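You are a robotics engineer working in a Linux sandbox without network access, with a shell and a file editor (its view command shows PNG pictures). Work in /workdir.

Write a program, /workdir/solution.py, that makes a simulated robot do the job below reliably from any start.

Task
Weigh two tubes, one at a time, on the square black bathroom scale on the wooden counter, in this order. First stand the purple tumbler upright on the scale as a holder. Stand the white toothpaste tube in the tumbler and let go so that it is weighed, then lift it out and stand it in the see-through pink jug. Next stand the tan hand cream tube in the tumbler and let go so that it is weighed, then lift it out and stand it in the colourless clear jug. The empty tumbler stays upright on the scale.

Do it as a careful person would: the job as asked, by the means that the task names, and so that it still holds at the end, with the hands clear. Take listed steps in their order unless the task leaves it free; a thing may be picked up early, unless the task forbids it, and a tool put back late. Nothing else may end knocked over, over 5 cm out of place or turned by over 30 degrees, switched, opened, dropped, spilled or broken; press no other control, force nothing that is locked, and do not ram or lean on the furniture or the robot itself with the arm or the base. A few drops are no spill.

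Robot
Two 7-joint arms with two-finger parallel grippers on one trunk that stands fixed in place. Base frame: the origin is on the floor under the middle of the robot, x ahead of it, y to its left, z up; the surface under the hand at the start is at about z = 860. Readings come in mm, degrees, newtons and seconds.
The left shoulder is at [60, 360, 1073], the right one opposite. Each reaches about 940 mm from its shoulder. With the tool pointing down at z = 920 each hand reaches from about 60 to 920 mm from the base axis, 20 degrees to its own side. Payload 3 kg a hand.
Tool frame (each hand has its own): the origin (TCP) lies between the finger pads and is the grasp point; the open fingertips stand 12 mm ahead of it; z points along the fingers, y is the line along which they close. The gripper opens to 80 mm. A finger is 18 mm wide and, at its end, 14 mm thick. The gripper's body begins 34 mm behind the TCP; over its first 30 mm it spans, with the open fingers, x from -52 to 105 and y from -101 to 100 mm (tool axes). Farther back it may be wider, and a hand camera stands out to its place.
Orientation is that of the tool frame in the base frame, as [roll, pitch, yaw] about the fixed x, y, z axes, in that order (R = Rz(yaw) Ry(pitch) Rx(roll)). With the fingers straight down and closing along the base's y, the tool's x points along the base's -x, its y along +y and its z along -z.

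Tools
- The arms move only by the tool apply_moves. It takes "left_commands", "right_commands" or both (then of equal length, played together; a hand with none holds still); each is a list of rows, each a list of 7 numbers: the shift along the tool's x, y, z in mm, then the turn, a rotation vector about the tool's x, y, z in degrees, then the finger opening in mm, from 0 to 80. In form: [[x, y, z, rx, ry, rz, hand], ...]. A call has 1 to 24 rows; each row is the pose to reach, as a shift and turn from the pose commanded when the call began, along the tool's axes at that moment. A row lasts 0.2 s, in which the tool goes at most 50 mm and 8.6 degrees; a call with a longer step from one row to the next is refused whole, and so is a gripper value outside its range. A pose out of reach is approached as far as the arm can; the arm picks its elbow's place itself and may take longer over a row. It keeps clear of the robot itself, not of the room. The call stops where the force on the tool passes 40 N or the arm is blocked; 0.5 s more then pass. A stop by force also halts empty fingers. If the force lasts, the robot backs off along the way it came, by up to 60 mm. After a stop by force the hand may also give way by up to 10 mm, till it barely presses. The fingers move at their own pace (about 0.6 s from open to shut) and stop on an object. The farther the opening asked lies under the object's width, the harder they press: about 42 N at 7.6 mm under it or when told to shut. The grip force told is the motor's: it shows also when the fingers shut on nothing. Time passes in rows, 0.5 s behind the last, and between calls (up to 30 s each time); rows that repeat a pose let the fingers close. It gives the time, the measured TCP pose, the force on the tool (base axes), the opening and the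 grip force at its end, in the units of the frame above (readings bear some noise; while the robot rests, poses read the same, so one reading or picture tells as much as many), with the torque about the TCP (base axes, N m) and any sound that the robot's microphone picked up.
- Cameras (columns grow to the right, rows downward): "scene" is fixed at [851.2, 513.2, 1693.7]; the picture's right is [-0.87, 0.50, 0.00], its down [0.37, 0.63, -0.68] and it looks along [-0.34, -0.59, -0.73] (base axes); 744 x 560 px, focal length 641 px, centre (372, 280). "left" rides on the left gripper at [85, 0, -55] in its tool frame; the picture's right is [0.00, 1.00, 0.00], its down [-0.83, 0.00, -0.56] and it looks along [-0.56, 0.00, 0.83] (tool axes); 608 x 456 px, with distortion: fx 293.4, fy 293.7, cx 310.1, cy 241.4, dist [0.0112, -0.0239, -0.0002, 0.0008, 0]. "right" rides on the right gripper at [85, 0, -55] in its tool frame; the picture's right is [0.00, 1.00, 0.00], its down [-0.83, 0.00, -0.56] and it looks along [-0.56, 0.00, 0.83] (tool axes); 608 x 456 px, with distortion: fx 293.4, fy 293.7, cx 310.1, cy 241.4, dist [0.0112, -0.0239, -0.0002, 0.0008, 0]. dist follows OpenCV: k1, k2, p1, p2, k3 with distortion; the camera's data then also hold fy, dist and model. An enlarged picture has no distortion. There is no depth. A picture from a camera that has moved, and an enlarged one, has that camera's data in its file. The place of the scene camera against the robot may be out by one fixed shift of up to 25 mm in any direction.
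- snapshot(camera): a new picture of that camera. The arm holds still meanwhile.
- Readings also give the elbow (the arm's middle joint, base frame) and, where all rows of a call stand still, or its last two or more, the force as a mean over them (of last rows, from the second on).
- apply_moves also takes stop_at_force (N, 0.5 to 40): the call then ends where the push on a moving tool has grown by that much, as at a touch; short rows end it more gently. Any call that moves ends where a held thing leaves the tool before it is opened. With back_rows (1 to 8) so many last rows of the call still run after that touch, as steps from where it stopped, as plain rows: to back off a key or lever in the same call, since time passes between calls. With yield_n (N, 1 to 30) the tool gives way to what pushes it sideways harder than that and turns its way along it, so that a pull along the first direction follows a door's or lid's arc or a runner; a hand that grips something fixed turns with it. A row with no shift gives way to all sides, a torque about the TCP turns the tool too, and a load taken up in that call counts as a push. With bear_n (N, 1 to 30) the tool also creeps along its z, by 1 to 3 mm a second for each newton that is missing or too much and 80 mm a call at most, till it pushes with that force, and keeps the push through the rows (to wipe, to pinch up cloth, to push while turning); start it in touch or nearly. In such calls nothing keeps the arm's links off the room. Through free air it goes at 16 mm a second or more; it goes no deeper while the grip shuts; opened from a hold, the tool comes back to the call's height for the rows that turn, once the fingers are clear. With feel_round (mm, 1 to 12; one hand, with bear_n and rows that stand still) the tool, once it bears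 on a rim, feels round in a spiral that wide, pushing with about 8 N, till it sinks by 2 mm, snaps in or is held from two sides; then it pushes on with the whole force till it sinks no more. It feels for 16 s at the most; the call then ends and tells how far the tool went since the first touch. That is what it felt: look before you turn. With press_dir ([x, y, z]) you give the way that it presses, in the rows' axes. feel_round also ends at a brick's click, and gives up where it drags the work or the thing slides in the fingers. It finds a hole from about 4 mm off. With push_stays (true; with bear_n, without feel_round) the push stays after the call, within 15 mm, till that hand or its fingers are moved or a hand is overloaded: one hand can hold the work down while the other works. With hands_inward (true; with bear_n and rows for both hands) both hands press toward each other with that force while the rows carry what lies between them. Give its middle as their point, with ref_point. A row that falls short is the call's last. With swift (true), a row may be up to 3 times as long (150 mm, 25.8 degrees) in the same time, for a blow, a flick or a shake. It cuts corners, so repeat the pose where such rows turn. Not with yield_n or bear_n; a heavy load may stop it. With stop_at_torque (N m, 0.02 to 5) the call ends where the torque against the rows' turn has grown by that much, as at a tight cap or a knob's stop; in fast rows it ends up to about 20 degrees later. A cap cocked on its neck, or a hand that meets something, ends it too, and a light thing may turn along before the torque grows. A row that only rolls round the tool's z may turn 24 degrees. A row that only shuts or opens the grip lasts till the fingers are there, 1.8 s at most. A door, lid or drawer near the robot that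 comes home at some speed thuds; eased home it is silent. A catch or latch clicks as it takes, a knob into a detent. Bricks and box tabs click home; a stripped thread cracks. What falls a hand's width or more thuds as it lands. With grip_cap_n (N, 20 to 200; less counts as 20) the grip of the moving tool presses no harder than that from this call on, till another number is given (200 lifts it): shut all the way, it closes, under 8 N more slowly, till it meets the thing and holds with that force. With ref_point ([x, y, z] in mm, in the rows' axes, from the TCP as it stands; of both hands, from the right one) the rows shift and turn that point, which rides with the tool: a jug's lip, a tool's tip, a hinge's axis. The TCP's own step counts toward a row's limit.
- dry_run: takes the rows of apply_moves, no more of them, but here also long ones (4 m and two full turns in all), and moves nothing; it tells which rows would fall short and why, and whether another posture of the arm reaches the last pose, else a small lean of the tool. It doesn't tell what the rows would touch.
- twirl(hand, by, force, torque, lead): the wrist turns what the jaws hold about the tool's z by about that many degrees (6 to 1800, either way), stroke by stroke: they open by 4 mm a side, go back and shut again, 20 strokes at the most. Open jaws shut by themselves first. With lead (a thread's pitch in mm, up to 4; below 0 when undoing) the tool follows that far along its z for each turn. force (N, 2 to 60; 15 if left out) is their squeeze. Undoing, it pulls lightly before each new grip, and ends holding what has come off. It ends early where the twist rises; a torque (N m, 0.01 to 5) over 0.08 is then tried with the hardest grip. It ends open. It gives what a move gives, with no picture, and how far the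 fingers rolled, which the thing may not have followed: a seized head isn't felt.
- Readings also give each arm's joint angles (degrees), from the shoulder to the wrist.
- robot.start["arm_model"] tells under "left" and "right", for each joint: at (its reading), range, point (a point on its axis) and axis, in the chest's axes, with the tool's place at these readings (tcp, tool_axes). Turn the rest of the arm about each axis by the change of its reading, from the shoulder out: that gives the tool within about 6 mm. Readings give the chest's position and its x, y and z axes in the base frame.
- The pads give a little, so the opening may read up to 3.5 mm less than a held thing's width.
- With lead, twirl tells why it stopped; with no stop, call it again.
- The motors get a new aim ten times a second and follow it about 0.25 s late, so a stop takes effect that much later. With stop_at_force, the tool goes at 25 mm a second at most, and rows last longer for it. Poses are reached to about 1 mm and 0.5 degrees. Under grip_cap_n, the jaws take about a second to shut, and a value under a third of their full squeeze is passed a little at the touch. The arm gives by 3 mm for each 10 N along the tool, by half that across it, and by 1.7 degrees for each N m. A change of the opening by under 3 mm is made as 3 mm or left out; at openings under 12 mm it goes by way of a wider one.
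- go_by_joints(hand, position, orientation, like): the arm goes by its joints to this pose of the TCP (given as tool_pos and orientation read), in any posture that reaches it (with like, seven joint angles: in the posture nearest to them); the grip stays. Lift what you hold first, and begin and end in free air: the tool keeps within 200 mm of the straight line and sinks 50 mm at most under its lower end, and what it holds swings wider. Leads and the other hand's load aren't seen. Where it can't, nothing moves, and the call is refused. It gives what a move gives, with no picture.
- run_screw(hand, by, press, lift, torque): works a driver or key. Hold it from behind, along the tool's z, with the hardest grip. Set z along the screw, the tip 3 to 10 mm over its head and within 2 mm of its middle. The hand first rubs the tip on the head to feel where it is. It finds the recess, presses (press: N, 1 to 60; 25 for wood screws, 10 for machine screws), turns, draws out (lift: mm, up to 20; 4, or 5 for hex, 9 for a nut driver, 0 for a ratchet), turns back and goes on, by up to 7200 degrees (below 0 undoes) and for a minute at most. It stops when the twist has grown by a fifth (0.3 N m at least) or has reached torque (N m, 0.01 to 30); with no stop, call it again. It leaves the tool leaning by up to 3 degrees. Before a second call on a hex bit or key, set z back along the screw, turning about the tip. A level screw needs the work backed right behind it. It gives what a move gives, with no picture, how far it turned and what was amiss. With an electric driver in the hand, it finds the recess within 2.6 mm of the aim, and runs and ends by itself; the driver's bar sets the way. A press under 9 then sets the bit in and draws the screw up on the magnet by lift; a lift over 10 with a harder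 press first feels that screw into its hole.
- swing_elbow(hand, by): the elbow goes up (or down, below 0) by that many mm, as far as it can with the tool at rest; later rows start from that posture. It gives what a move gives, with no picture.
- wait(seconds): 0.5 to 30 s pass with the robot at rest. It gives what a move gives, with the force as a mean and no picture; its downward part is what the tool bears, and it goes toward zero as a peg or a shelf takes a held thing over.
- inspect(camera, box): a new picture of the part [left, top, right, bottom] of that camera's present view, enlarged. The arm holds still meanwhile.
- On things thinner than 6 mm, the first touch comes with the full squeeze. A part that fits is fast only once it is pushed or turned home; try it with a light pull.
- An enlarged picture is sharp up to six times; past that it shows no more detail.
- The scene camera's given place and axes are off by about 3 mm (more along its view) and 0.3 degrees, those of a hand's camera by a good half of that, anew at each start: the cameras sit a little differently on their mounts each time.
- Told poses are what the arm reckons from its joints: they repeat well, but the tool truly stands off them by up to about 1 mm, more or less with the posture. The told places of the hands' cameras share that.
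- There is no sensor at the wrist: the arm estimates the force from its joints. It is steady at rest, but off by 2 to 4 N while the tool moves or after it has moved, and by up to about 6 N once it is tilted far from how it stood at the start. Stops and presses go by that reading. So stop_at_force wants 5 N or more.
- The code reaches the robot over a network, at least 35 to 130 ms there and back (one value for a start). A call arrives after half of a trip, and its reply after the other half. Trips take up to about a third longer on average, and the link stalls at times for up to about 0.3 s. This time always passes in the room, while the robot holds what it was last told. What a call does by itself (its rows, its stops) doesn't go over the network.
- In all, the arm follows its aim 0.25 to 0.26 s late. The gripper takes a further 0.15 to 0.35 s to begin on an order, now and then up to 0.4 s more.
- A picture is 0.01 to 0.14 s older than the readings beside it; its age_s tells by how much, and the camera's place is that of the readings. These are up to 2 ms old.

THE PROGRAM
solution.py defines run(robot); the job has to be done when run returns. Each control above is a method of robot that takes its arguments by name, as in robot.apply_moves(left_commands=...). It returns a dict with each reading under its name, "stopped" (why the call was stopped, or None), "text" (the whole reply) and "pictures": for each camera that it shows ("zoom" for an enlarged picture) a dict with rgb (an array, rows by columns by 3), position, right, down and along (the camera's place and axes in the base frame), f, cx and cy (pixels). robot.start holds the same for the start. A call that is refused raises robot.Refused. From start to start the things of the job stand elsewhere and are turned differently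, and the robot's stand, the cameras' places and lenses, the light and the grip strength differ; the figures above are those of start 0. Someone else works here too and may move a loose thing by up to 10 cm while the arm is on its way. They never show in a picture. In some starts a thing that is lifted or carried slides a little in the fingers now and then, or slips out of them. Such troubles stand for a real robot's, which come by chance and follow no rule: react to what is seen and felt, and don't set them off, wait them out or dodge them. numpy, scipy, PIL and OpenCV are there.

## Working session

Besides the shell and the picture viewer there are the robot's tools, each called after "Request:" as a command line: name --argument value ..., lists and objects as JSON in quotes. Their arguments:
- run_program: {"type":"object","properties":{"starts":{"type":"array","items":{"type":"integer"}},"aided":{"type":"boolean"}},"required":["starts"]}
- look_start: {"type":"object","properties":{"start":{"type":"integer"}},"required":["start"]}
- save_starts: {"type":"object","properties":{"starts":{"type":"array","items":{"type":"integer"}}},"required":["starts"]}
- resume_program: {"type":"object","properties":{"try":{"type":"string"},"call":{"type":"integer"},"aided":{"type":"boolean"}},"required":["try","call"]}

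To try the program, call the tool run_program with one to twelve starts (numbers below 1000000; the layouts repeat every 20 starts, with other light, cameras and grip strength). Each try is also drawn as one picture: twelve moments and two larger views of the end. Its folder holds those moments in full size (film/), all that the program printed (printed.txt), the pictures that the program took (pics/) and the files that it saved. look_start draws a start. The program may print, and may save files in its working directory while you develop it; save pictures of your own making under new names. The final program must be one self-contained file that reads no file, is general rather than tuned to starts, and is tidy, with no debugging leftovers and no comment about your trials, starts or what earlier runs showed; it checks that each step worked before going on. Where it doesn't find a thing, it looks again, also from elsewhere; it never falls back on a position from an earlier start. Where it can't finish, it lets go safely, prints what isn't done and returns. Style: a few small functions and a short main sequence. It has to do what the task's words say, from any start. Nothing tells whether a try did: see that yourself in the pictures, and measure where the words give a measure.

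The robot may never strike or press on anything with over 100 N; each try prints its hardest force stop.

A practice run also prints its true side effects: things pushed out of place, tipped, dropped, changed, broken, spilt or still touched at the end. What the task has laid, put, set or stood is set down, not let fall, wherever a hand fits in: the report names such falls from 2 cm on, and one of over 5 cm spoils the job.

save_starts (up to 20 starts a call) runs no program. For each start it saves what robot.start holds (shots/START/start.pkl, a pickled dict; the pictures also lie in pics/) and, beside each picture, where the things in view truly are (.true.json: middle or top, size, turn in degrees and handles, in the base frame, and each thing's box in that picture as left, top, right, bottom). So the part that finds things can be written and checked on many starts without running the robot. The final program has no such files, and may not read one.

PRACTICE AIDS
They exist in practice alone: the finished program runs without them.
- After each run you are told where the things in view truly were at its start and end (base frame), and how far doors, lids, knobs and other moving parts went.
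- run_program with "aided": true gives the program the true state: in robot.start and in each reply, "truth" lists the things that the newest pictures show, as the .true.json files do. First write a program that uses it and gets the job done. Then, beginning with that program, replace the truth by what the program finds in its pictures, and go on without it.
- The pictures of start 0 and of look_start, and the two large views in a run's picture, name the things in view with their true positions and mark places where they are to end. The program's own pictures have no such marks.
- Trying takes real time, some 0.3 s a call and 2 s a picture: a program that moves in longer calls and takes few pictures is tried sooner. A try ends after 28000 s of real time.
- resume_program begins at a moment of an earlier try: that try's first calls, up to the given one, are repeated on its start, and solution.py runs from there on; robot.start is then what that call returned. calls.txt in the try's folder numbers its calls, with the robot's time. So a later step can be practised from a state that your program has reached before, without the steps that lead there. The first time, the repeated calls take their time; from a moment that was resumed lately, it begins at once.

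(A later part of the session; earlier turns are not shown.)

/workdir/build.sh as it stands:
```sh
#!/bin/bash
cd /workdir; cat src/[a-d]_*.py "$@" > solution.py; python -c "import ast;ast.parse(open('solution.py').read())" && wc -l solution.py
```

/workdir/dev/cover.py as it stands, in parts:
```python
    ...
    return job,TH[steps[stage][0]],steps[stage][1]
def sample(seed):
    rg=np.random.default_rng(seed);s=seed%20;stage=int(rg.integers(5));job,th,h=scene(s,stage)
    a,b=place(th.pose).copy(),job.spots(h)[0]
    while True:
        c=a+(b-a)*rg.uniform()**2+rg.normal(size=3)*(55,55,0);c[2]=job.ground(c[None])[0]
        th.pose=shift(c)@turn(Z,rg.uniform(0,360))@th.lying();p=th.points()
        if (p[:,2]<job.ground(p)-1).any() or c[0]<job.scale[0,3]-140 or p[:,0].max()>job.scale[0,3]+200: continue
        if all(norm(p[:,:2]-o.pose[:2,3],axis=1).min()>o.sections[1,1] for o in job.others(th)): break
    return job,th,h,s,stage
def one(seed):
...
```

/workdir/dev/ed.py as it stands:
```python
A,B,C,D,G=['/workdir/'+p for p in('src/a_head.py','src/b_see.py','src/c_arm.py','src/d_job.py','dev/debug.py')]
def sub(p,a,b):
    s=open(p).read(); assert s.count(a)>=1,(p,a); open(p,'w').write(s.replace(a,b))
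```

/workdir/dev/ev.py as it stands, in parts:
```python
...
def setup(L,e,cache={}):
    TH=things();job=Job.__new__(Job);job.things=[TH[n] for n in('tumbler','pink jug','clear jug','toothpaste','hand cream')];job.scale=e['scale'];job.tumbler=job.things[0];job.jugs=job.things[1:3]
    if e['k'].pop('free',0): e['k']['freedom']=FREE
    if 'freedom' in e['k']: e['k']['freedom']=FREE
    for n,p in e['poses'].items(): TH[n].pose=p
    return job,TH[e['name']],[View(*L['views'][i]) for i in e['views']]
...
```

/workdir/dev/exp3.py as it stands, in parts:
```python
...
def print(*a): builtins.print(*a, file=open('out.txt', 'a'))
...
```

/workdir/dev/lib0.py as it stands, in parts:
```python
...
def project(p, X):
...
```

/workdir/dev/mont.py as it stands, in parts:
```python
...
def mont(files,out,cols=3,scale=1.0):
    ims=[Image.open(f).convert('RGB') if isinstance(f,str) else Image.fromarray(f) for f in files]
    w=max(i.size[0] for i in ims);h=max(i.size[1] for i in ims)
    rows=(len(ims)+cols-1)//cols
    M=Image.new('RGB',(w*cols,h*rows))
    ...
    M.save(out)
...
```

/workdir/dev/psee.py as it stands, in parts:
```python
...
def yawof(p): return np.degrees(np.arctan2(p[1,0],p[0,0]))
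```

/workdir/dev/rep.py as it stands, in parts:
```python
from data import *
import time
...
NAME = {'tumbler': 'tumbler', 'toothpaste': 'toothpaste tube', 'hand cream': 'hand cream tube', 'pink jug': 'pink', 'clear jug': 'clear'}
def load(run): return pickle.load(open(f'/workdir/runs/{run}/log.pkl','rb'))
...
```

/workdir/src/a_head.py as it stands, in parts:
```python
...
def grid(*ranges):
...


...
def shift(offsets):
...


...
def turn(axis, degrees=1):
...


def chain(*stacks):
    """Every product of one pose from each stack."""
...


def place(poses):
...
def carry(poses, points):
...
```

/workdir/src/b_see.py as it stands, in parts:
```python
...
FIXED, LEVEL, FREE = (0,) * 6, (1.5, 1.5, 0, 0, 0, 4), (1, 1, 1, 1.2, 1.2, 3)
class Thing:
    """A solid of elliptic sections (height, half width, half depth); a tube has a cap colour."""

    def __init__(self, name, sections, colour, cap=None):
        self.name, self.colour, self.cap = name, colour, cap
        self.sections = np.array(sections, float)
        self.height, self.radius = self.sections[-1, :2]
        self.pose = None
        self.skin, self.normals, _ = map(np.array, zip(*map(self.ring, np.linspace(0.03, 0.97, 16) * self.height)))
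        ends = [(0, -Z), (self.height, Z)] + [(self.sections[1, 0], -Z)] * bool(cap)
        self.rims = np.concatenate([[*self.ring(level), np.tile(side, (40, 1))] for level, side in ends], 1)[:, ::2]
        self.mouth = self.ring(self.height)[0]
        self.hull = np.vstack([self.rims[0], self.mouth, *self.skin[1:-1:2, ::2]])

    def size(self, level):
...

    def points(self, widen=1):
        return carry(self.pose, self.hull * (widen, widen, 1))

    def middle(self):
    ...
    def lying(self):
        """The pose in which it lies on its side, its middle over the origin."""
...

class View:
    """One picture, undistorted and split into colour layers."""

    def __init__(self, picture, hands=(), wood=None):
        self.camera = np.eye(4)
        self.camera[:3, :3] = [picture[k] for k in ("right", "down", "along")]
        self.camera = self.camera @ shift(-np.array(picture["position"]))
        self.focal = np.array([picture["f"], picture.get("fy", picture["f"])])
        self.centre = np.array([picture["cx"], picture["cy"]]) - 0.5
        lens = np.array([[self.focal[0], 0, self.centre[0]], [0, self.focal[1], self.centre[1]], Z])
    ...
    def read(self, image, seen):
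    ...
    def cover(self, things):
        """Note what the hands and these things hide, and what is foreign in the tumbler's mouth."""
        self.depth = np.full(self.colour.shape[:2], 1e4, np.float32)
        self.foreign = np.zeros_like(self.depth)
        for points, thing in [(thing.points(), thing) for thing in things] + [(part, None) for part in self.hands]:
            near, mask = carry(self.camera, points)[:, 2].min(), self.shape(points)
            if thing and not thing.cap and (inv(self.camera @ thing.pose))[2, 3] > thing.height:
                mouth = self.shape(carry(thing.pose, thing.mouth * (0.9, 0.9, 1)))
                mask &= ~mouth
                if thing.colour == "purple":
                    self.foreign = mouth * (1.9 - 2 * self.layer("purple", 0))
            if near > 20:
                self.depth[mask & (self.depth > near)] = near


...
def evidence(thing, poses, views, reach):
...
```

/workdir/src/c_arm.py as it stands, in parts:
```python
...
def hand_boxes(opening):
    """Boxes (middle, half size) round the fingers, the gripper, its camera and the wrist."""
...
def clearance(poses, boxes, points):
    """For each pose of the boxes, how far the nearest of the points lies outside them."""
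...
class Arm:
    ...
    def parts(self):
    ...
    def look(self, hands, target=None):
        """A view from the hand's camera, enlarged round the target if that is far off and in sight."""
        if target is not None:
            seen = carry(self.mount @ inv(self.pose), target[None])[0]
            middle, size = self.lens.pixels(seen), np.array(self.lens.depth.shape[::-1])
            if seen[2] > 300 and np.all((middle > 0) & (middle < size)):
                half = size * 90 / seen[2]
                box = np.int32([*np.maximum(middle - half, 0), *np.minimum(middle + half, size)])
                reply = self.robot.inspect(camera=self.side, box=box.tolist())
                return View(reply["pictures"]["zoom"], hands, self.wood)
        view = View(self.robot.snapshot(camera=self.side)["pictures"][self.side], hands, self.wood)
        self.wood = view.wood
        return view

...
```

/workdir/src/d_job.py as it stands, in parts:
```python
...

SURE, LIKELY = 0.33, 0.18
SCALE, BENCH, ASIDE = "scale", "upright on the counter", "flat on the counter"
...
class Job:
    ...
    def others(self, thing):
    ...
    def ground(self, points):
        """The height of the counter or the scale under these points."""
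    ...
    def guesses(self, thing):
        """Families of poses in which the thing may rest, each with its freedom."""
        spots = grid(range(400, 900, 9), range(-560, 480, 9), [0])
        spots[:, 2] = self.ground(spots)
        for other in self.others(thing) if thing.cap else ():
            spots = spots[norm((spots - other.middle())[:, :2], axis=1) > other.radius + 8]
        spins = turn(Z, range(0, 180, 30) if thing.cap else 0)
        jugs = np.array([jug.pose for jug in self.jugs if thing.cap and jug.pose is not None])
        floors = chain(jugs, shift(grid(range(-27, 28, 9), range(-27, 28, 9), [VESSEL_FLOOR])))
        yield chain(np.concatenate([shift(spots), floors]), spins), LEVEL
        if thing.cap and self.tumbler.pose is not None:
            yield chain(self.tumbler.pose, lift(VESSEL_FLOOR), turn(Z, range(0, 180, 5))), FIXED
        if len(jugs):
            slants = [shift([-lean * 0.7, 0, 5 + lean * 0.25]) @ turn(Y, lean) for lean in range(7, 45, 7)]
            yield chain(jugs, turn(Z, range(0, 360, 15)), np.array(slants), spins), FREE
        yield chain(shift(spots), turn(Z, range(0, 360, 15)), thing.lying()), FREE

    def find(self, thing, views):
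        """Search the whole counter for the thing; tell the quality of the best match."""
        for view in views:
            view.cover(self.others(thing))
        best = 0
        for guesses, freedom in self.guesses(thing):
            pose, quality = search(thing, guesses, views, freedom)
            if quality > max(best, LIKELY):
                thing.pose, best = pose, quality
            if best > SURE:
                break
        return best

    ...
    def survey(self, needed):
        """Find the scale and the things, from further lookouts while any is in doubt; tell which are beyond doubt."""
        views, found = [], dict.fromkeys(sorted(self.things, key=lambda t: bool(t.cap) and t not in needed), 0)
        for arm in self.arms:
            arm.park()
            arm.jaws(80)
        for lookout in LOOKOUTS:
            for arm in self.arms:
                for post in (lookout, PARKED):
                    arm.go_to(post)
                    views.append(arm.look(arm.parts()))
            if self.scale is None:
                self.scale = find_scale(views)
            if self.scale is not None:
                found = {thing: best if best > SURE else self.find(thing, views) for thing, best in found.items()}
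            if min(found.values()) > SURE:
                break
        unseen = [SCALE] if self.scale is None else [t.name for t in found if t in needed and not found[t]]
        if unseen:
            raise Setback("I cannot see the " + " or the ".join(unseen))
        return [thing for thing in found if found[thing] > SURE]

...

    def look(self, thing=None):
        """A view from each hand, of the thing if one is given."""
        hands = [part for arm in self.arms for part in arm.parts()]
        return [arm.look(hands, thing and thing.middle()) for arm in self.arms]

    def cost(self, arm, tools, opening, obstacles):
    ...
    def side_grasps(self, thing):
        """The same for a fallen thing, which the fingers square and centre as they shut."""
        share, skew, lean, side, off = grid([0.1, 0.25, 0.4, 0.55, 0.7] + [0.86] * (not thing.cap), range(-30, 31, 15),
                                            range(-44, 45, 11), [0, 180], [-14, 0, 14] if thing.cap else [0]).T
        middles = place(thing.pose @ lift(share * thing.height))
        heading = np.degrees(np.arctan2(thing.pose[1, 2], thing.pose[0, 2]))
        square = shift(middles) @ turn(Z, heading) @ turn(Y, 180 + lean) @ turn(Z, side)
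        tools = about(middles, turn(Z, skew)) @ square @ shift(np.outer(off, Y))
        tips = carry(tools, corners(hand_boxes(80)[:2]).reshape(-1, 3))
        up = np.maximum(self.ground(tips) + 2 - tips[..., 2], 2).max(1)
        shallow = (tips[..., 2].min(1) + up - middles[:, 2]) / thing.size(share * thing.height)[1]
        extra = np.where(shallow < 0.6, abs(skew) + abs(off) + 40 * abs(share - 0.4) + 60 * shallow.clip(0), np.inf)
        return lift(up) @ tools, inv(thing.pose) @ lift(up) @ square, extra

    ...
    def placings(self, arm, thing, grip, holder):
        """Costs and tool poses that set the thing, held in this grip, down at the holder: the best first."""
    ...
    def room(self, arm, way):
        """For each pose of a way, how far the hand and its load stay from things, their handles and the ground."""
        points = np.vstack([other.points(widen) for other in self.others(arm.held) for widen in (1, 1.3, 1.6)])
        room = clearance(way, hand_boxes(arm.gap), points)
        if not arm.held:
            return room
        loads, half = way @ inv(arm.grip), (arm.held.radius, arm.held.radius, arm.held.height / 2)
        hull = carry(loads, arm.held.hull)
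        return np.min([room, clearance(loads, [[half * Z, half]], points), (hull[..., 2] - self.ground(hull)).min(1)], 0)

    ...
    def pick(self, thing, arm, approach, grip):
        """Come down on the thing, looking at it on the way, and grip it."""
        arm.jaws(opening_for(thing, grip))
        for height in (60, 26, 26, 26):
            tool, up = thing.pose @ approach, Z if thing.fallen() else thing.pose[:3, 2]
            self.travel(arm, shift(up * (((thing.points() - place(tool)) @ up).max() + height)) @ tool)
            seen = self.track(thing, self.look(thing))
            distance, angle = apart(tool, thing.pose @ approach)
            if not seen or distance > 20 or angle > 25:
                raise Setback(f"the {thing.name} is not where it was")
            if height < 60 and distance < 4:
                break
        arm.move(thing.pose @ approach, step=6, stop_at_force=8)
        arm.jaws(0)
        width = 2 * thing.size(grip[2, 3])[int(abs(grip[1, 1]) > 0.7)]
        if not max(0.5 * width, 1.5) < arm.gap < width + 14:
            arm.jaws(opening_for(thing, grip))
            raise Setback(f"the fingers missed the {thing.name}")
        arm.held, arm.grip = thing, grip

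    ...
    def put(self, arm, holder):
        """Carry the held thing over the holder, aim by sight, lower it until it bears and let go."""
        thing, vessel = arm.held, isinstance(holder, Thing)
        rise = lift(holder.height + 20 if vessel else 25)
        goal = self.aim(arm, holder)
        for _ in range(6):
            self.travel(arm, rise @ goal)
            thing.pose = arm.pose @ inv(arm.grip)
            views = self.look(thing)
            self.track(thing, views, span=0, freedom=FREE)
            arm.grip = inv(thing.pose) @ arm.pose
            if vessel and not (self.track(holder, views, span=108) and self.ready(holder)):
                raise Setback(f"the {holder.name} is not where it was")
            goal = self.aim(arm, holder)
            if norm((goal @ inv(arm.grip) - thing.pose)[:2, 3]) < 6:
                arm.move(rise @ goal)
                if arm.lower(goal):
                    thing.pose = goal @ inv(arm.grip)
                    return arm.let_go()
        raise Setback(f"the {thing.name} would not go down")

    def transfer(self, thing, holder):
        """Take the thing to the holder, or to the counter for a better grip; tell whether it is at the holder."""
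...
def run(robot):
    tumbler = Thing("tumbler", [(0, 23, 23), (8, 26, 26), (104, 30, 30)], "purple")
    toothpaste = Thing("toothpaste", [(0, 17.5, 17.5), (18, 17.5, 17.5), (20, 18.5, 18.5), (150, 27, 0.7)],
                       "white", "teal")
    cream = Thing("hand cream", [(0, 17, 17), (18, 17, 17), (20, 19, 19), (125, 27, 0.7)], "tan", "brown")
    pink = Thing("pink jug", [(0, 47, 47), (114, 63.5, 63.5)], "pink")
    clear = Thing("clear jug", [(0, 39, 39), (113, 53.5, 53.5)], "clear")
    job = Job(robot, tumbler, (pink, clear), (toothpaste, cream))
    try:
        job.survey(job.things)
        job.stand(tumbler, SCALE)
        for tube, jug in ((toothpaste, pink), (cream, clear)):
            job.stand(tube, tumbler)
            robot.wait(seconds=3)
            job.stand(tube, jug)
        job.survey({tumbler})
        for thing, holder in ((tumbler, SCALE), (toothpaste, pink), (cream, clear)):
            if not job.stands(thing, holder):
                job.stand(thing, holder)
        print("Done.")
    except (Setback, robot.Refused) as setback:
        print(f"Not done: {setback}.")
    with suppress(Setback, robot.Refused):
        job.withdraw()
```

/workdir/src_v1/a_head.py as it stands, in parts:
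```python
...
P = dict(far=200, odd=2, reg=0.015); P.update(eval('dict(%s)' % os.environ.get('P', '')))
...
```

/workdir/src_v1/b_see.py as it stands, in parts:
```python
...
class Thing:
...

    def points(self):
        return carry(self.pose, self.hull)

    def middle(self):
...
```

```bash
cd /workdir/dev && python - <<'E'
import pickle,glob
for f in sorted(glob.glob('/workdir/runs/00*/log.pkl')):
    L=pickle.load(open(f,'rb'))
    print(f.split('/')[-2],type(L).__name__,len(L), (type(L[0]).__name__, list(L[0].keys()) if isinstance(L[0],dict) else len(L[0])) if isinstance(L,list) and L else '')
E
time python ev.py '016_*'; df -h /workdir | tail -1; free -g | head -2
```

```text
002_start0 list 10 ('tuple', 4)
004_start1 list 0 
004_start2 list 0 
004_start3 list 20 ('dict', ['tag', 'cam', 'pic', 'truth', 'read'])
004_start4 list 20 ('dict', ['tag', 'cam', 'pic', 'truth', 'read'])
004_start5 list 20 ('dict', ['tag', 'cam', 'pic', 'truth', 'read'])
004_start6 list 21 ('dict', ['tag', 'cam', 'pic', 'truth', 'read'])
005_start1 list 20 ('dict', ['tag', 'cam', 'pic', 'truth', 'read'])
005_start10 list 19 ('dict', ['tag', 'cam', 'pic', 'truth', 'read'])
005_start11 list 20 ('dict', ['tag', 'cam', 'pic', 'truth', 'read'])
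005_start12 list 12 ('dict', ['tag', 'cam', 'pic', 'truth', 'read'])
005_start13 list 20 ('dict', ['tag', 'cam', 'pic', 'truth', 'read'])
005_start14 list 20 ('dict', ['tag', 'cam', 'pic', 'truth', 'read'])
005_start16 list 20 ('dict', ['tag', 'cam', 'pic', 'truth', 'read'])
005_start19 list 20 ('dict', ['tag', 'cam', 'pic', 'truth', 'read'])
005_start2 list 8 ('dict', ['tag', 'cam', 'pic', 'truth', 'read'])
005_start7 list 20 ('dict', ['tag', 'cam', 'pic', 'truth', 'read'])
005_start8 list 8 ('dict', ['tag', 'cam', 'pic', 'truth', 'read'])
005_start9 list 20 ('dict', ['tag', 'cam', 'pic', 'truth', 'read'])
006_start10 list 21 ('dict', ['tag', 'cam', 'pic', 'truth', 'read'])
006_start2 list 20 ('dict', ['tag', 'cam', 'pic', 'truth', 'read'])
006_start5 list 4 ('dict', ['tag', 'cam', 'pic', 'truth', 'read'])
006_start6 list 21 ('dict', ['tag', 'cam', 'pic', 'truth', 'read'])
006_start8 list 12 ('dict', ['tag', 'cam', 'pic', 'truth', 'read'])
clear holder  n 19 q min 0.35 med 0.46 foot 3.9/38.9 top 3.9/38.9 z 0.5/0.5 yaw 0.0/0.0 tilt 0.0/0.0 worst start106:80 start106:41
hand  bench   n 19 q min 0.31 med 0.38 foot 1.9/4.4 top 1.9/4.4 z 0.5/0.5 yaw 3.1/17.6 tilt 0.0/0.0 worst start108:24 start101:34
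hand  jug     n  9 q min 0.39 med 0.47 foot 2.4/7.2 top 2.4/7.2 z 0.0/0.0 yaw 3.6/6.4 tilt 0.0/0.0 worst start106:89 start103:34
pink  holder  n 11 q min 0.24 med 0.45 foot 2.9/9.0 top 2.9/9.0 z 0.0/0.0 yaw 0.0/0.0 tilt 0.0/0.0 worst start106:24 start101:29
tooth bench   n 18 q min 0.36 med 0.48 foot 2.2/7.7 top 2.2/7.7 z 0.0/0.0 yaw 1.6/6.8 tilt 0.0/0.0 worst start108:11 start101:18
tooth jug     n  9 q min 0.28 med 0.37 foot 2.8/6.7 top 2.8/6.7 z 0.0/0.0 yaw 4.3/9.7 tilt 0.0/0.0 worst start108:23 start108:23
tumbl free    n 74 q min 0.38 med 0.50 foot 2.3/12.4 top 2.3/12.4 z 0.0/0.0 yaw 0.0/0.0 tilt 0.0/0.0 worst start108:16 start102:21
tumbl holder  n 18 q min 0.44 med 0.54 foot 2.6/12.5 top 2.6/12.5 z 0.0/0.0 yaw 0.0/0.0 tilt 0.0/0.0 worst start108:14 start102:19
/dev/vda        252G  2.8G   79G   4% /
               total        used        free      shared  buff/cache   available
Mem:               3           0           2           0           1           3
real	0m38.538s
user	1m11.642s
sys	0m0.763s
```

```bash
cd /workdir/dev && cat > handle.py <<'E'
from ev import *
def one(run):
    L=load(run);out=[];done=set()
    for e in L['events']:
        if e['kind']!='track' or done: continue
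        done.add(1);job,th,_=setup(L,e);V=[View(*L['views'][i]) for i in range(2,6)]
        for jug in job.jugs:
            t=e['truth'][NAME[jug.name]];row=[]
            for r,h,z0,off,reach in PAR:
                H=Thing('handle',[(0,r,r),(h,r,r)],jug.colour)
                for v in V: v.cover(job.others(None))
                A=np.arange(0,360,3);G=chain(jug.pose,turn(Z,A),shift([jug.radius+off,0,z0]))
                s=evidence(H,G,V,reach);a=A[s.argmax()];d=(a+yawof(jug.pose)-t['yaw']+180)%360-180
                near=abs((A+yawof(jug.pose)-t['yaw']+180)%360-180)<20
                row.append(f"{d:5.0f} {s[near].max():5.2f}/{s[~near].max():5.2f}")
            out.append(f"{run[9:]} {jug.name[:4]} {t['yaw']:5.0f} | "+' | '.join(row))
    return out
PAR=[(7,70,28,33,3),(6,70,28,33,2),(8,70,28,32,4),(7,70,28,29,3)]
if __name__=='__main__':
    runs=[r.split('/')[-1] for pat in sys.argv[1:] for r in sorted(glob.glob('/workdir/runs/'+pat))]
    print('\n'.join(sum(mp.Pool(2).map(one,runs,1),[])))
E
python handle.py '016_*'; python - <<'E'
from ev import *
ims=[]
for run in('016_start102','016_start106','016_start108'):
    L=load(run);e=[e for e in L['events'] if e['kind']=='track'][0];job,th,_=setup(L,e)
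    for i in (2,4):
        pic=L['views'][i][0];c=project(pic,np.array([(job.jugs[0].middle()+job.jugs[1].middle())/2]))[0].astype(int).clip((150,90),(458,366))
        ims.append(cv2.resize(pic['rgb'][c[1]-90:c[1]+90,c[0]-150:c[0]+150],None,fx=2.2,fy=2.2,interpolation=cv2.INTER_CUBIC))
mont(ims,'../view/a.png',2,1.0)
E
```

```text
100 pink    90 |    -3  0.50/-0.12 |    -3  0.49/-0.15 |     0  0.57/-0.08 |     3  0.78/ 0.03
100 clea    89 |     1  0.67/ 0.26 |     1  0.60/ 0.23 |     1  0.84/ 0.31 |     1  0.72/ 0.28
101 pink    90 |     3  0.60/ 0.05 |     3  0.64/ 0.05 |     3  0.68/ 0.13 |     3  0.82/ 0.08
101 clea    90 |     3  0.28/ 0.07 |     3  0.36/ 0.07 |     3  0.48/ 0.11 |     3  0.70/ 0.02
102 pink    90 |     0  0.71/-0.03 |     0  0.69/-0.03 |     0  0.79/-0.01 |     3  0.92/ 0.01
102 clea  -116 |    -1  0.42/ 0.24 |    -1  0.47/ 0.22 |    -1  0.49/ 0.28 |    -1  0.34/ 0.28
103 pink    90 |     0  0.57/-0.08 |     0  0.58/-0.13 |     3  0.64/ 0.01 |     3  0.77/-0.06
103 clea   -90 |    -3  0.26/ 0.08 |    -3  0.30/ 0.05 |    -3  0.35/ 0.12 |     0  0.40/ 0.09
104 pink    90 |     3  0.63/ 0.04 |     3  0.65/ 0.05 |     3  0.74/ 0.08 |     3  0.91/ 0.05
104 clea    80 |     1  0.53/ 0.23 |     1  0.58/ 0.27 |     1  0.75/ 0.26 |     1  0.98/ 0.23
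105 pink    90 |     0  0.36/-0.05 |     0  0.52/-0.07 |     0  0.47/ 0.05 |     3  0.78/-0.01
105 clea   -52 |    -2  0.70/ 0.17 |    -2  0.71/ 0.21 |    -2  0.73/ 0.19 |    -2  0.68/ 0.28
106 pink   -83 |     2  0.58/-0.02 |     2  0.58/-0.02 |    -1  0.60/ 0.00 |    -1  0.70/ 0.04
106 clea    91 |    -1  0.61/ 0.24 |    -1  0.69/ 0.26 |     2  0.77/ 0.24 |     2  0.83/ 0.26
107 pink    90 |     6  0.33/-0.09 |     6  0.41/-0.13 |     3  0.45/-0.12 |     3  0.68/-0.12
107 clea   149 |     1  0.51/ 0.20 |     1  0.64/ 0.22 |     1  0.52/ 0.26 |     1  0.82/ 0.22
108 pink    90 |     3  0.53/-0.07 |     6  0.57/-0.11 |     3  0.61/-0.04 |     3  0.80/-0.07
108 clea   -24 |     3  0.54/ 0.01 |     3  0.50/-0.02 |     3  0.59/ 0.03 |     0  0.60/-0.02
109 pink    90 |     0  0.49/-0.02 |     0  0.50/-0.08 |     0  0.65/ 0.02 |     3  0.85/ 0.00
109 clea    90 |     0  0.90/ 0.25 |     0  0.90/ 0.24 |     0  1.00/ 0.29 |     0  0.90/ 0.28
```

View /workdir/view/a.png

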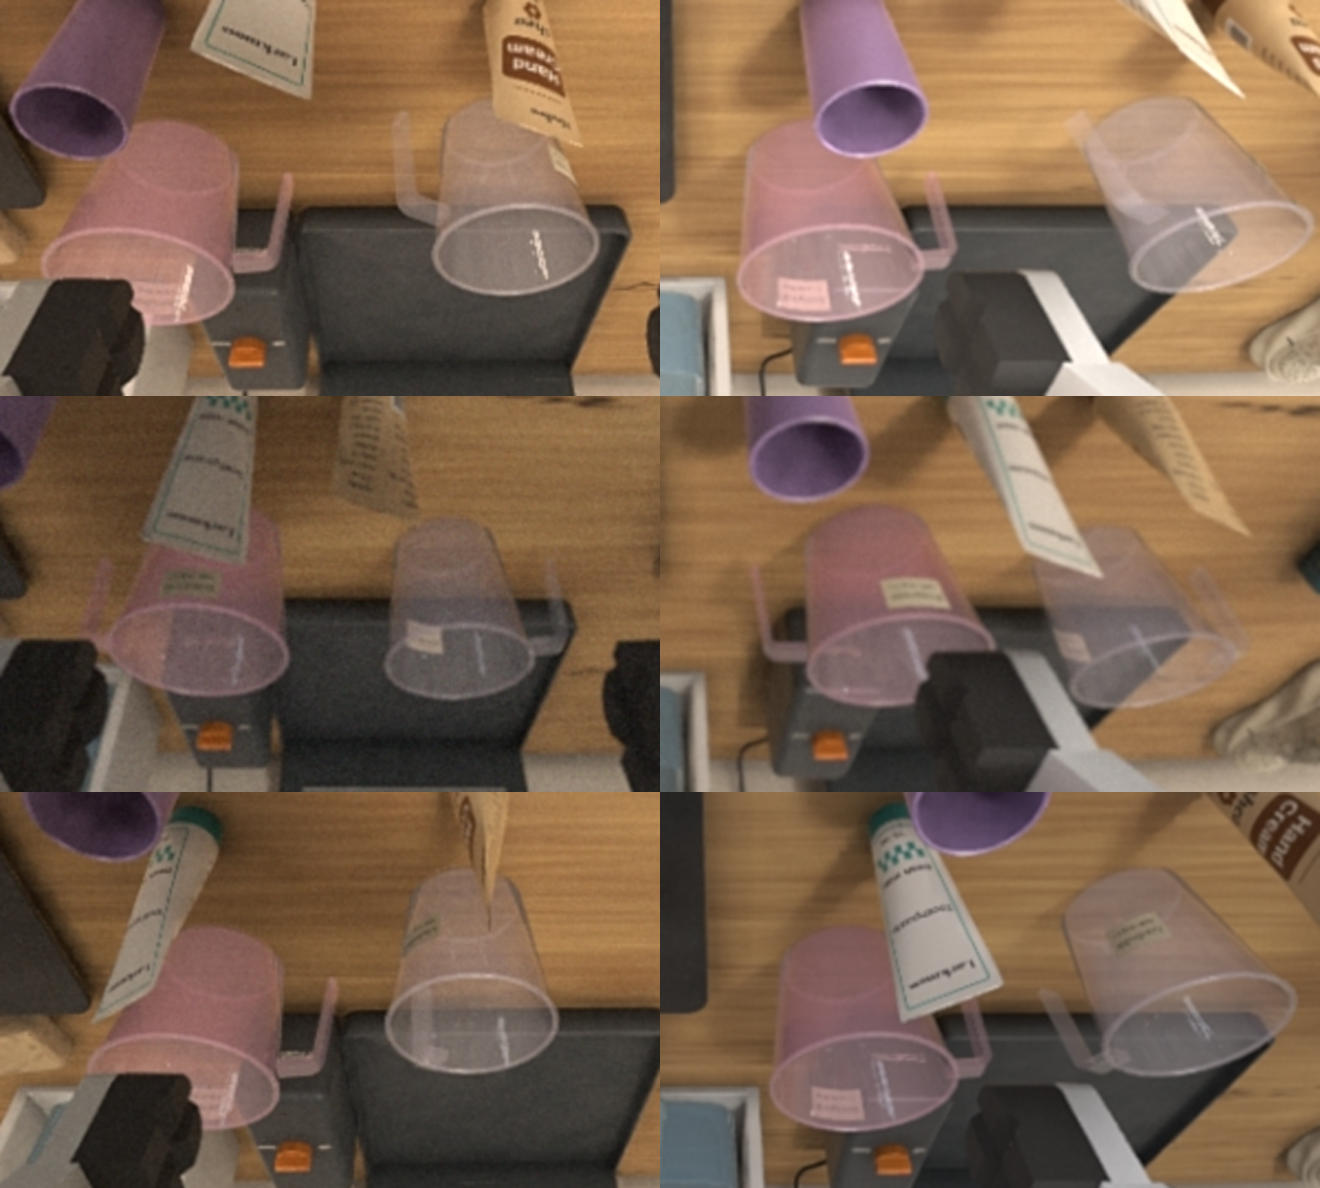

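```bash
cd /workdir/dev && cp -r ../src ../src_v2 && python - <<'E'
from ed import *
sub(B,'''        self.hull = np.vstack([self.rims[0], self.mouth, *self.skin[1:-1:2, ::2]])
''','''        self.hull = self.solid = np.vstack([self.rims[0], self.mouth, *self.skin[1:-1:2, ::2]])
''')
sub(B,'''    def points(self, widen=1):
        return carry(self.pose, self.hull * (widen, widen, 1))
''','''    def points(self):
        return carry(self.pose, self.solid)
''')
sub(B,'''class View:
''','''class Jug(Thing):
    """A see-through vessel with a handle along its x axis."""

    sure = 0.26

    def __init__(self, name, sections, colour):
        super().__init__(name, sections, colour)
        self.handle = Thing("handle", [(0, 8, 8), (75, 8, 8)], colour)
        self.handle.pose = shift([self.radius + 26, 0, 25]) @ turn(Y, 6)
        self.solid = np.vstack([self.hull, self.handle.points()[::4], grid([self.radius + 15], [-8, 8], [100])])

    def find_handle(self, views):
        poses = self.pose @ turn(Z, range(0, 360, 4))
        self.pose = poses[evidence(self.handle, poses @ self.handle.pose, views, 3).argmax()]


class View:
''')
sub(B,'''a tube has a cap colour."""
''','''a tube has a cap colour."""

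    sure = 0.33  # the quality of a match that is beyond doubt
''')
sub(B,'''        for points, thing in [(thing.points(), thing) for thing in things] + [(part, None) for part in self.hands]:
''','''        for points, thing in [(carry(t.pose, t.hull), t) for t in things] + [(part, None) for part in self.hands]:
''')
sub(D,'SURE, LIKELY = 0.33, 0.18','LIKELY = 0.18')
sub(D,'''        yield chain(shift(spots), turn(Z, range(0, 360, 15)), thing.lying()), FREE
''','''        if thing not in self.jugs:
            yield chain(shift(spots), turn(Z, range(0, 360, 15)), thing.lying()), FREE
''')
sub(D,'if best > SURE:\n                break','if best > thing.sure:\n                break')
sub(D,'''                found = {thing: best if best > SURE else self.find(thing, views) for thing, best in found.items()}
            if min(found.values()) > SURE:
                break
''','''                found = {t: best if best > t.sure else self.find(t, views) for t, best in found.items()}
            if all(best > thing.sure for thing, best in found.items()):
                break
        for jug in filter(found.get, self.jugs):
            for view in views:
                view.cover(self.others(None))
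            jug.find_handle(views)
''')
sub(D,'found[thing] > SURE]','found[thing] > thing.sure]')
sub(D,'''        """For each pose of a way, how far the hand and its load stay from things, their handles and the ground."""
        points = np.vstack([other.points(widen) for other in self.others(arm.held) for widen in (1, 1.3, 1.6)])
''','''        """For each pose of a way, how far the hand and its load stay from other things and the ground."""
        points = np.vstack([other.points() for other in self.others(arm.held)])
''')
sub(D,'''        room = clearance(way, hand_boxes(arm.gap), points)
''','''        room = clearance(way, hand_boxes(arm.gap), points)
''')
sub(D,'''pink = Thing("pink jug"''','''pink = Jug("pink jug"''');sub(D,'''clear = Thing("clear jug"''','''clear = Jug("clear jug"''')
sub(D,'''        share, skew, lean, side, off = grid([0.1, 0.25, 0.4, 0.55, 0.7] + [0.86] * (not thing.cap), range(-30, 31, 15),
''','''        share, skew, lean, side, off = grid([0.14, 0.27, 0.4, 0.55, 0.7] + [0.85] * (not thing.cap), range(-30, 31, 15),
''')
sub(D,'''        shallow = (tips[..., 2].min(1) + up - middles[:, 2]) / thing.size(share * thing.height)[1]
        extra = np.where(shallow < 0.6, abs(skew) + abs(off) + 40 * abs(share - 0.4) + 60 * shallow.clip(0), np.inf)
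''','''        width, depth = thing.size(share * thing.height)
        shallow = (tips[..., 2].min(1) + up - middles[:, 2]) / depth
        spare = np.minimum(share, 1 - share) * thing.height - width * np.tan(np.radians(abs(skew)))
        extra = abs(skew) + abs(off) + 40 * abs(share - 0.4) + 60 * shallow.clip(0)
        extra[(shallow > 0.6) | (spare < 10)] = np.inf
''')
sub(D,'''    def look(self, thing=None):
        """A view from each hand, of the thing if one is given."""
        hands = [part for arm in self.arms for part in arm.parts()]
        return [arm.look(hands, thing and thing.middle()) for arm in self.arms]
''','''    def look(self, target):
        """A view of this point from each hand."""
        hands = [part for arm in self.arms for part in arm.parts()]
        return [arm.look(hands, target) for arm in self.arms]
''')
sub(D,'''            views = self.look(thing)
''','''            views = self.look(place(thing.pose))
''')
sub(D,'self.look(thing))','self.look(thing.middle()))')
sub(C,'half = size * 90 / seen[2]','half = size * 100 / seen[2]')
s=open('cover.py').read()
s=s.replace('''        if all(norm(p[:,:2]-o.pose[:2,3],axis=1).min()>o.sections[1,1] for o in job.others(th)): break
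''','''        if free(job,th): break
    if not th.cap:
        w=np.cross(th.pose[:3,2],Z)*rg.choice([-3,3])
        for _ in range(int(rg.uniform(0,20))):
            old=th.pose;th.pose=shift(w)@old
            if not free(job,th): th.pose=old;break
''').replace('def sample(','''def free(job,th):
    p=th.points()
    if (p[:,2]<job.ground(p)-1).any() or th.middle()[0]<job.scale[0,3]-140 or p[:,0].max()>job.scale[0,3]+200: return False
    return all(norm(p[:,:2]-o.pose[:2,3],axis=1).min()>o.sections[1,1]+3 and norm(p[:,None]-o.points(),axis=-1).min()>5 for o in job.others(th))
def sample(''')
open('cover.py','w').write(s)
E
cd /workdir; ./build.sh dev/debug.py; cd dev; time python cover.py 0 300
```

```text
918 solution.py
Still running in the background as job /tmp/bash_jobs.1000/be3ff761ad38 (pid 1857).
```

```bash
sleep 200; cat /tmp/bash_jobs.1000/be3ff761ad38/stdout /tmp/bash_jobs.1000/be3ff761ad38/stderr; ps aux | grep cover.py | head -4
```

```text
918 solution.py
Counter({'direct': 175, 'aside': 103, 'aside-stuck': 17, 'none': 5}) time 8.676666666666666
(0, 0, 4, 'aside', [47.0, 440.0], -80, 20)
(1, 1, 2, 'aside', [5.0, 154.0], 171, 11)
(4, 4, 3, 'aside', [-91.0, 385.0], 43, 23)
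(5, 5, 3, 'aside', [-94.0, 277.0], 48, 25)
(6, 6, 2, 'aside-stuck', [-16.0, 50.0], 101, 7)
(11, 11, 0, 'aside', [-74.0, 258.0], 123, 11)
(13, 13, 4, 'aside', [-6.0, 193.0], 13, 14)
(15, 15, 4, 'aside', [59.0, 144.0], 29, 13)
(17, 17, 3, 'aside', [-102.0, 448.0], 49, 18)
(18, 18, 4, 'aside-stuck', [17.0, 342.0], 23, 12)
(21, 1, 1, 'aside', [-91.0, 338.0], -19, 21)
(24, 4, 1, 'aside-stuck', [-52.0, 345.0], 127, 16)
(29, 9, 4, 'none', [29.0, 368.0], -110, 3)
(30, 10, 0, 'none', [59.0, 178.0], -34, 1)
(33, 13, 4, 'aside', [54.0, 406.0], -3, 14)
(35, 15, 0, 'aside', [109.0, 57.0], -80, 6)
(38, 18, 1, 'aside', [-48.0, 354.0], -76, 18)
(39, 19, 4, 'aside', [15.0, 94.0], -165, 32)
(41, 1, 3, 'aside', [-91.0, 278.0], 36, 21)
(43, 3, 2, 'aside-stuck', [-68.0, -12.0], -9, 17)
(46, 6, 2, 'aside', [-42.0, 186.0], 173, 14)
(51, 11, 1, 'aside-stuck', [-80.0, 435.0], -12, 23)
(54, 14, 1, 'aside-stuck', [-19.0, 346.0], 74, 10)
(55, 15, 4, 'aside', [-43.0, 320.0], 32, 16)
(56, 16, 1, 'aside', [-105.0, 232.0], -96, 17)
(58, 18, 2, 'aside', [-14.0, 9.0], -146, 10)
(59, 19, 3, 'aside', [75.0, 144.0], -32, 9)
(62, 2, 2, 'aside', [10.0, 151.0], -117, 15)
(63, 3, 2, 'aside-stuck', [-47.0, 102.0], -19, 11)
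(64, 4, 2, 'aside', [69.0, 95.0], 52, 10)
(66, 6, 4, 'aside', [-23.0, 235.0], -53, 12)
(67, 7, 3, 'aside', [-106.0, 403.0], 65, 18)
(71, 11, 4, 'aside', [-6.0, 144.0], -74, 14)
(72, 12, 4, 'aside-stuck', [-3.0, -49.0], 22, 8)
(74, 14, 0, 'none', [-49.0, 271.0], 132, 2)
(76, 16, 2, 'aside', [28.0, 138.0], 93, 9)
(77, 17, 0, 'aside-stuck', [91.0, 56.0], 50, 4)
(78, 18, 3, 'none', [-37.0, 653.0], -144, 1)
(83, 3, 3, 'aside', [-113.0, 534.0], -1, 17)
(84, 4, 3, 'aside', [-105.0, 362.0], 48, 19)
(87, 7, 3, 'aside', [-58.0, 307.0], -22, 20)
(90, 10, 3, 'aside', [-84.0, 329.0], -45, 21)
(92, 12, 2, 'aside', [14.0, 146.0], -50, 17)
(93, 13, 4, 'aside', [21.0, 149.0], -20, 12)
(98, 18, 1, 'aside', [-57.0, 364.0], -34, 21)
(103, 3, 2, 'aside', [-26.0, 125.0], -31, 18)
(105, 5, 1, 'aside', [31.0, 92.0], -16, 14)
(106, 6, 2, 'aside', [94.0, 102.0], 0, 12)
(109, 9, 2, 'aside', [61.0, 134.0], -20, 16)
(110, 10, 2, 'aside', [54.0, 116.0], -135, 12)
(111, 11, 2, 'aside-stuck', [84.0, 146.0], 32, 20)
(113, 13, 1, 'aside', [-121.0, 243.0], -90, 24)
(115, 15, 3, 'aside', [-93.0, 348.0], -48, 22)
(118, 18, 1, 'aside', [-67.0, 284.0], -64, 20)
(119, 19, 2, 'aside', [8.0, 133.0], -81, 19)
(120, 0, 1, 'aside', [-47.0, 408.0], 113, 27)
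(124, 4, 4, 'aside', [-59.0, 258.0], -112, 23)
(126, 6, 1, 'aside', [-118.0, 244.0], -53, 20)
(131, 11, 2, 'aside', [-47.0, 146.0], -64, 23)
(132, 12, 4, 'aside', [39.0, 127.0], -112, 17)
(137, 17, 2, 'aside', [46.0, 136.0], 10, 14)
(138, 18, 3, 'aside', [-56.0, 302.0], 39, 17)
(143, 3, 4, 'aside', [67.0, 44.0], 36, 12)
(144, 4, 1, 'aside', [-87.0, 337.0], -25, 24)
(157, 17, 0, 'aside-stuck', [-131.0, 329.0], -104, 11)
(159, 19, 4, 'aside', [-17.0, -85.0], 113, 11)
(161, 1, 4, 'aside', [72.0, 422.0], -106, 13)
(162, 2, 2, 'aside', [47.0, 126.0], -15, 13)
(164, 4, 2, 'aside', [-51.0, 250.0], -35, 18)
(167, 7, 3, 'aside', [-48.0, 336.0], 46, 20)
(168, 8, 1, 'aside', [-53.0, 238.0], 35, 21)
(170, 10, 3, 'aside', [-103.0, 256.0], -100, 23)
(175, 15, 3, 'aside', [-63.0, 490.0], 31, 28)
(177, 17, 3, 'aside', [-135.0, 478.0], -29, 28)
(178, 18, 2, 'aside-stuck', [-31.0, 254.0], 76, 13)
(182, 2, 3, 'aside', [-58.0, 327.0], -61, 24)
(183, 3, 4, 'aside', [49.0, 135.0], -15, 16)
(184, 4, 1, 'aside', [-93.0, 245.0], -5, 23)
(185, 5, 1, 'aside', [-19.0, 347.0], -25, 25)
(189, 9, 1, 'aside', [-61.0, 308.0], -80, 21)
(193, 13, 3, 'aside', [1.0, 635.0], 33, 12)
(194, 14, 4, 'aside', [-3.0, 143.0], -99, 15)
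(195, 15, 1, 'aside-stuck', [-84.0, 235.0], -30, 15)
(196, 16, 1, 'aside-stuck', [-39.0, 306.0], -85, 12)
(199, 19, 2, 'aside', [71.0, 81.0], -76, 15)
(201, 1, 1, 'aside-stuck', [-68.0, 304.0], 1, 21)
(204, 4, 3, 'aside', [-98.0, 330.0], 64, 22)
(215, 15, 4, 'aside', [-13.0, 376.0], -11, 18)
(218, 18, 2, 'aside', [12.0, 151.0], 3, 10)
(224, 4, 4, 'aside', [-110.0, 33.0], 139, 11)
(225, 5, 4, 'aside', [64.0, 107.0], 112, 12)
(226, 6, 4, 'aside', [-85.0, 246.0], -51, 18)
(228, 8, 3, 'aside', [-82.0, 372.0], 24, 21)
(229, 9, 2, 'aside', [74.0, 147.0], -175, 14)
(232, 12, 3, 'aside', [-113.0, 326.0], 10, 21)
(238, 18, 3, 'none', [12.0, 352.0], 57, 3)
(239, 19, 4, 'aside', [95.0, 54.0], 0, 10)
(243, 3, 4, 'aside', [-93.0, 277.0], -37, 21)
(246, 6, 3, 'aside', [-125.0, 502.0], -13, 20)
(247, 7, 1, 'aside', [-47.0, 249.0], 59, 17)
(251, 11, 0, 'aside', [63.0, -36.0], 0, 9)
(253, 13, 2, 'aside', [58.0, 90.0], -146, 10)
(258, 18, 2, 'aside', [10.0, 100.0], 47, 10)
(260, 0, 4, 'aside', [52.0, 449.0], -64, 21)
(262, 2, 3, 'aside', [-52.0, 312.0], -74, 21)
(263, 3, 4, 'aside', [4.0, 81.0], -34, 12)
(265, 5, 3, 'aside', [-107.0, 502.0], -25, 21)
(266, 6, 1, 'aside', [-108.0, 294.0], 33, 18)
(267, 7, 2, 'aside', [45.0, 130.0], -175, 10)
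(269, 9, 4, 'aside', [53.0, 141.0], -140, 12)
(270, 10, 2, 'aside', [-40.0, 236.0], -53, 18)
(271, 11, 4, 'aside-stuck', [-75.0, 39.0], 35, 12)
(272, 12, 0, 'aside', [-63.0, 360.0], -107, 6)
(276, 16, 3, 'aside', [-102.0, 585.0], 25, 11)
(279, 19, 2, 'aside', [108.0, 57.0], -86, 9)
(280, 0, 1, 'aside', [-65.0, 241.0], 64, 18)
(281, 1, 2, 'aside', [-81.0, 251.0], -9, 19)
(284, 4, 1, 'aside', [-138.0, 382.0], 123, 17)
(285, 5, 3, 'aside', [-73.0, 611.0], 108, 12)
(286, 6, 1, 'aside', [-83.0, 327.0], 129, 16)
(288, 8, 1, 'aside', [-12.0, 250.0], -51, 14)
(291, 11, 0, 'aside-stuck', [-70.0, 347.0], 9, 6)
(296, 16, 0, 'aside', [-86.0, 244.0], 45, 10)
(298, 18, 2, 'aside', [48.0, 106.0], 129, 11)
(299, 19, 4, 'aside', [42.0, -19.0], 39, 8)

real	21m55.802s
user	38m29.177s
sys	0m13.270s
agent     2093  0.0  0.0   4324  2632 ?        S    04:04   0:00 grep cover.py
```

```bash
cd /workdir/dev && cat > chain.py <<'E'
"""offline: the whole recovery chain for lying poses; draws the failures"""
from cover import *
def sim(job,log):
    def pick(thing,arm,ap,grip): arm.held,arm.grip=thing,grip;log.append([thing,thing.pose,thing.pose@ap,arm.side[0]])
    def put(arm,holder):
        th=arm.held;th.pose=arm.tool@inv(arm.grip);goal=job.placings(arm,th,arm.grip,holder)[0][1];th.pose=goal@inv(arm.grip);arm.held=None;log[-1]+=[th.pose,str(getattr(holder,'name',holder))[:5]]
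    def pick2(thing,arm,ap,grip): arm.tool=thing.pose@ap;pick(thing,arm,ap,grip)
    def nudge(thing,arm,way,pose): log.append([thing,thing.pose,way[0],arm.side[0],pose,'nudge']);thing.pose=pose
    job.pick,job.put,job.track,job.look,job.nudge=pick2,put,lambda *a,**k:True,lambda *a:None,nudge
def one(seed):
    job,th,h,s,stage=sample(seed);log=[];sim(job,log);ok=False;t0=time.time();P0={t.name:t.pose for t in job.things}
    for _ in range(6):
        try:
            if job.transfer(th,h): ok=True;break
        except Setback: break
    im=None
    if not ok or len(log)>3:
        S=0.5;im=np.full((400,300,3),235,np.uint8);o=place(job.scale)
        px=lambda P:np.int32(np.column_stack([(P[:,0]-o[0]+250)*S,(600-(P[:,1]-o[1]-50))*S]))
        cv2.fillConvexPoly(im,cv2.convexHull(px(o+grid([-150,150],[-150,150],[0]))),(90,90,90))
        for t in job.things:
            for p in px(carry(P0[t.name],t.solid)): cv2.circle(im,tuple(map(int,p)),0,(255,0,0) if t is th else (0,0,0))
        for k,(t,a,tool,side,b,name) in enumerate(log):
            cv2.polylines(im,[cv2.convexHull(px(carry(b,t.hull)))],True,(0,140,0));cv2.putText(im,str(k+1),tuple(map(int,px(place(b)[None])[0])),0,0.5,(0,0,255))
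        cv2.putText(im,f'{seed} {th.name[:5]} '+' '.join(l[3]+l[5][:2] for l in log),(2,12),0,0.4,(0,0,0))
    return seed,ok,[l[3]+' '+l[5] for l in log],time.time()-t0,im
if __name__=='__main__':
    seeds=range(int(sys.argv[1]),int(sys.argv[2])) if len(sys.argv)==3 else list(map(int,sys.argv[1:]))
    Rr=mp.Pool(2).map(one,seeds,1)
    print(sorted(collections.Counter((r[1],len(r[2])) for r in Rr).items()),'time',np.mean([r[3] for r in Rr]).round(1),'failed',[r[0] for r in Rr if not r[1]])
    ims=[r[4] for r in sorted(Rr,key=lambda r:r[1]) if r[4] is not None][:15]
    if ims: mont(ims,'../view/a.png',5,1.0)
E
time python chain.py 6 18 24 29 30 43 51 54 63 72 74 77 78 111 157 178 195 196 201 238 271 291
```

```text
[((False, 0), 5), ((False, 6), 6), ((True, 3), 1), ((True, 4), 10)] time 29.1 failed [24, 29, 30, 74, 77, 78, 157, 195, 196, 238, 271]
real	5m44.666s
user	10m30.208s
sys	0m1.737s
```

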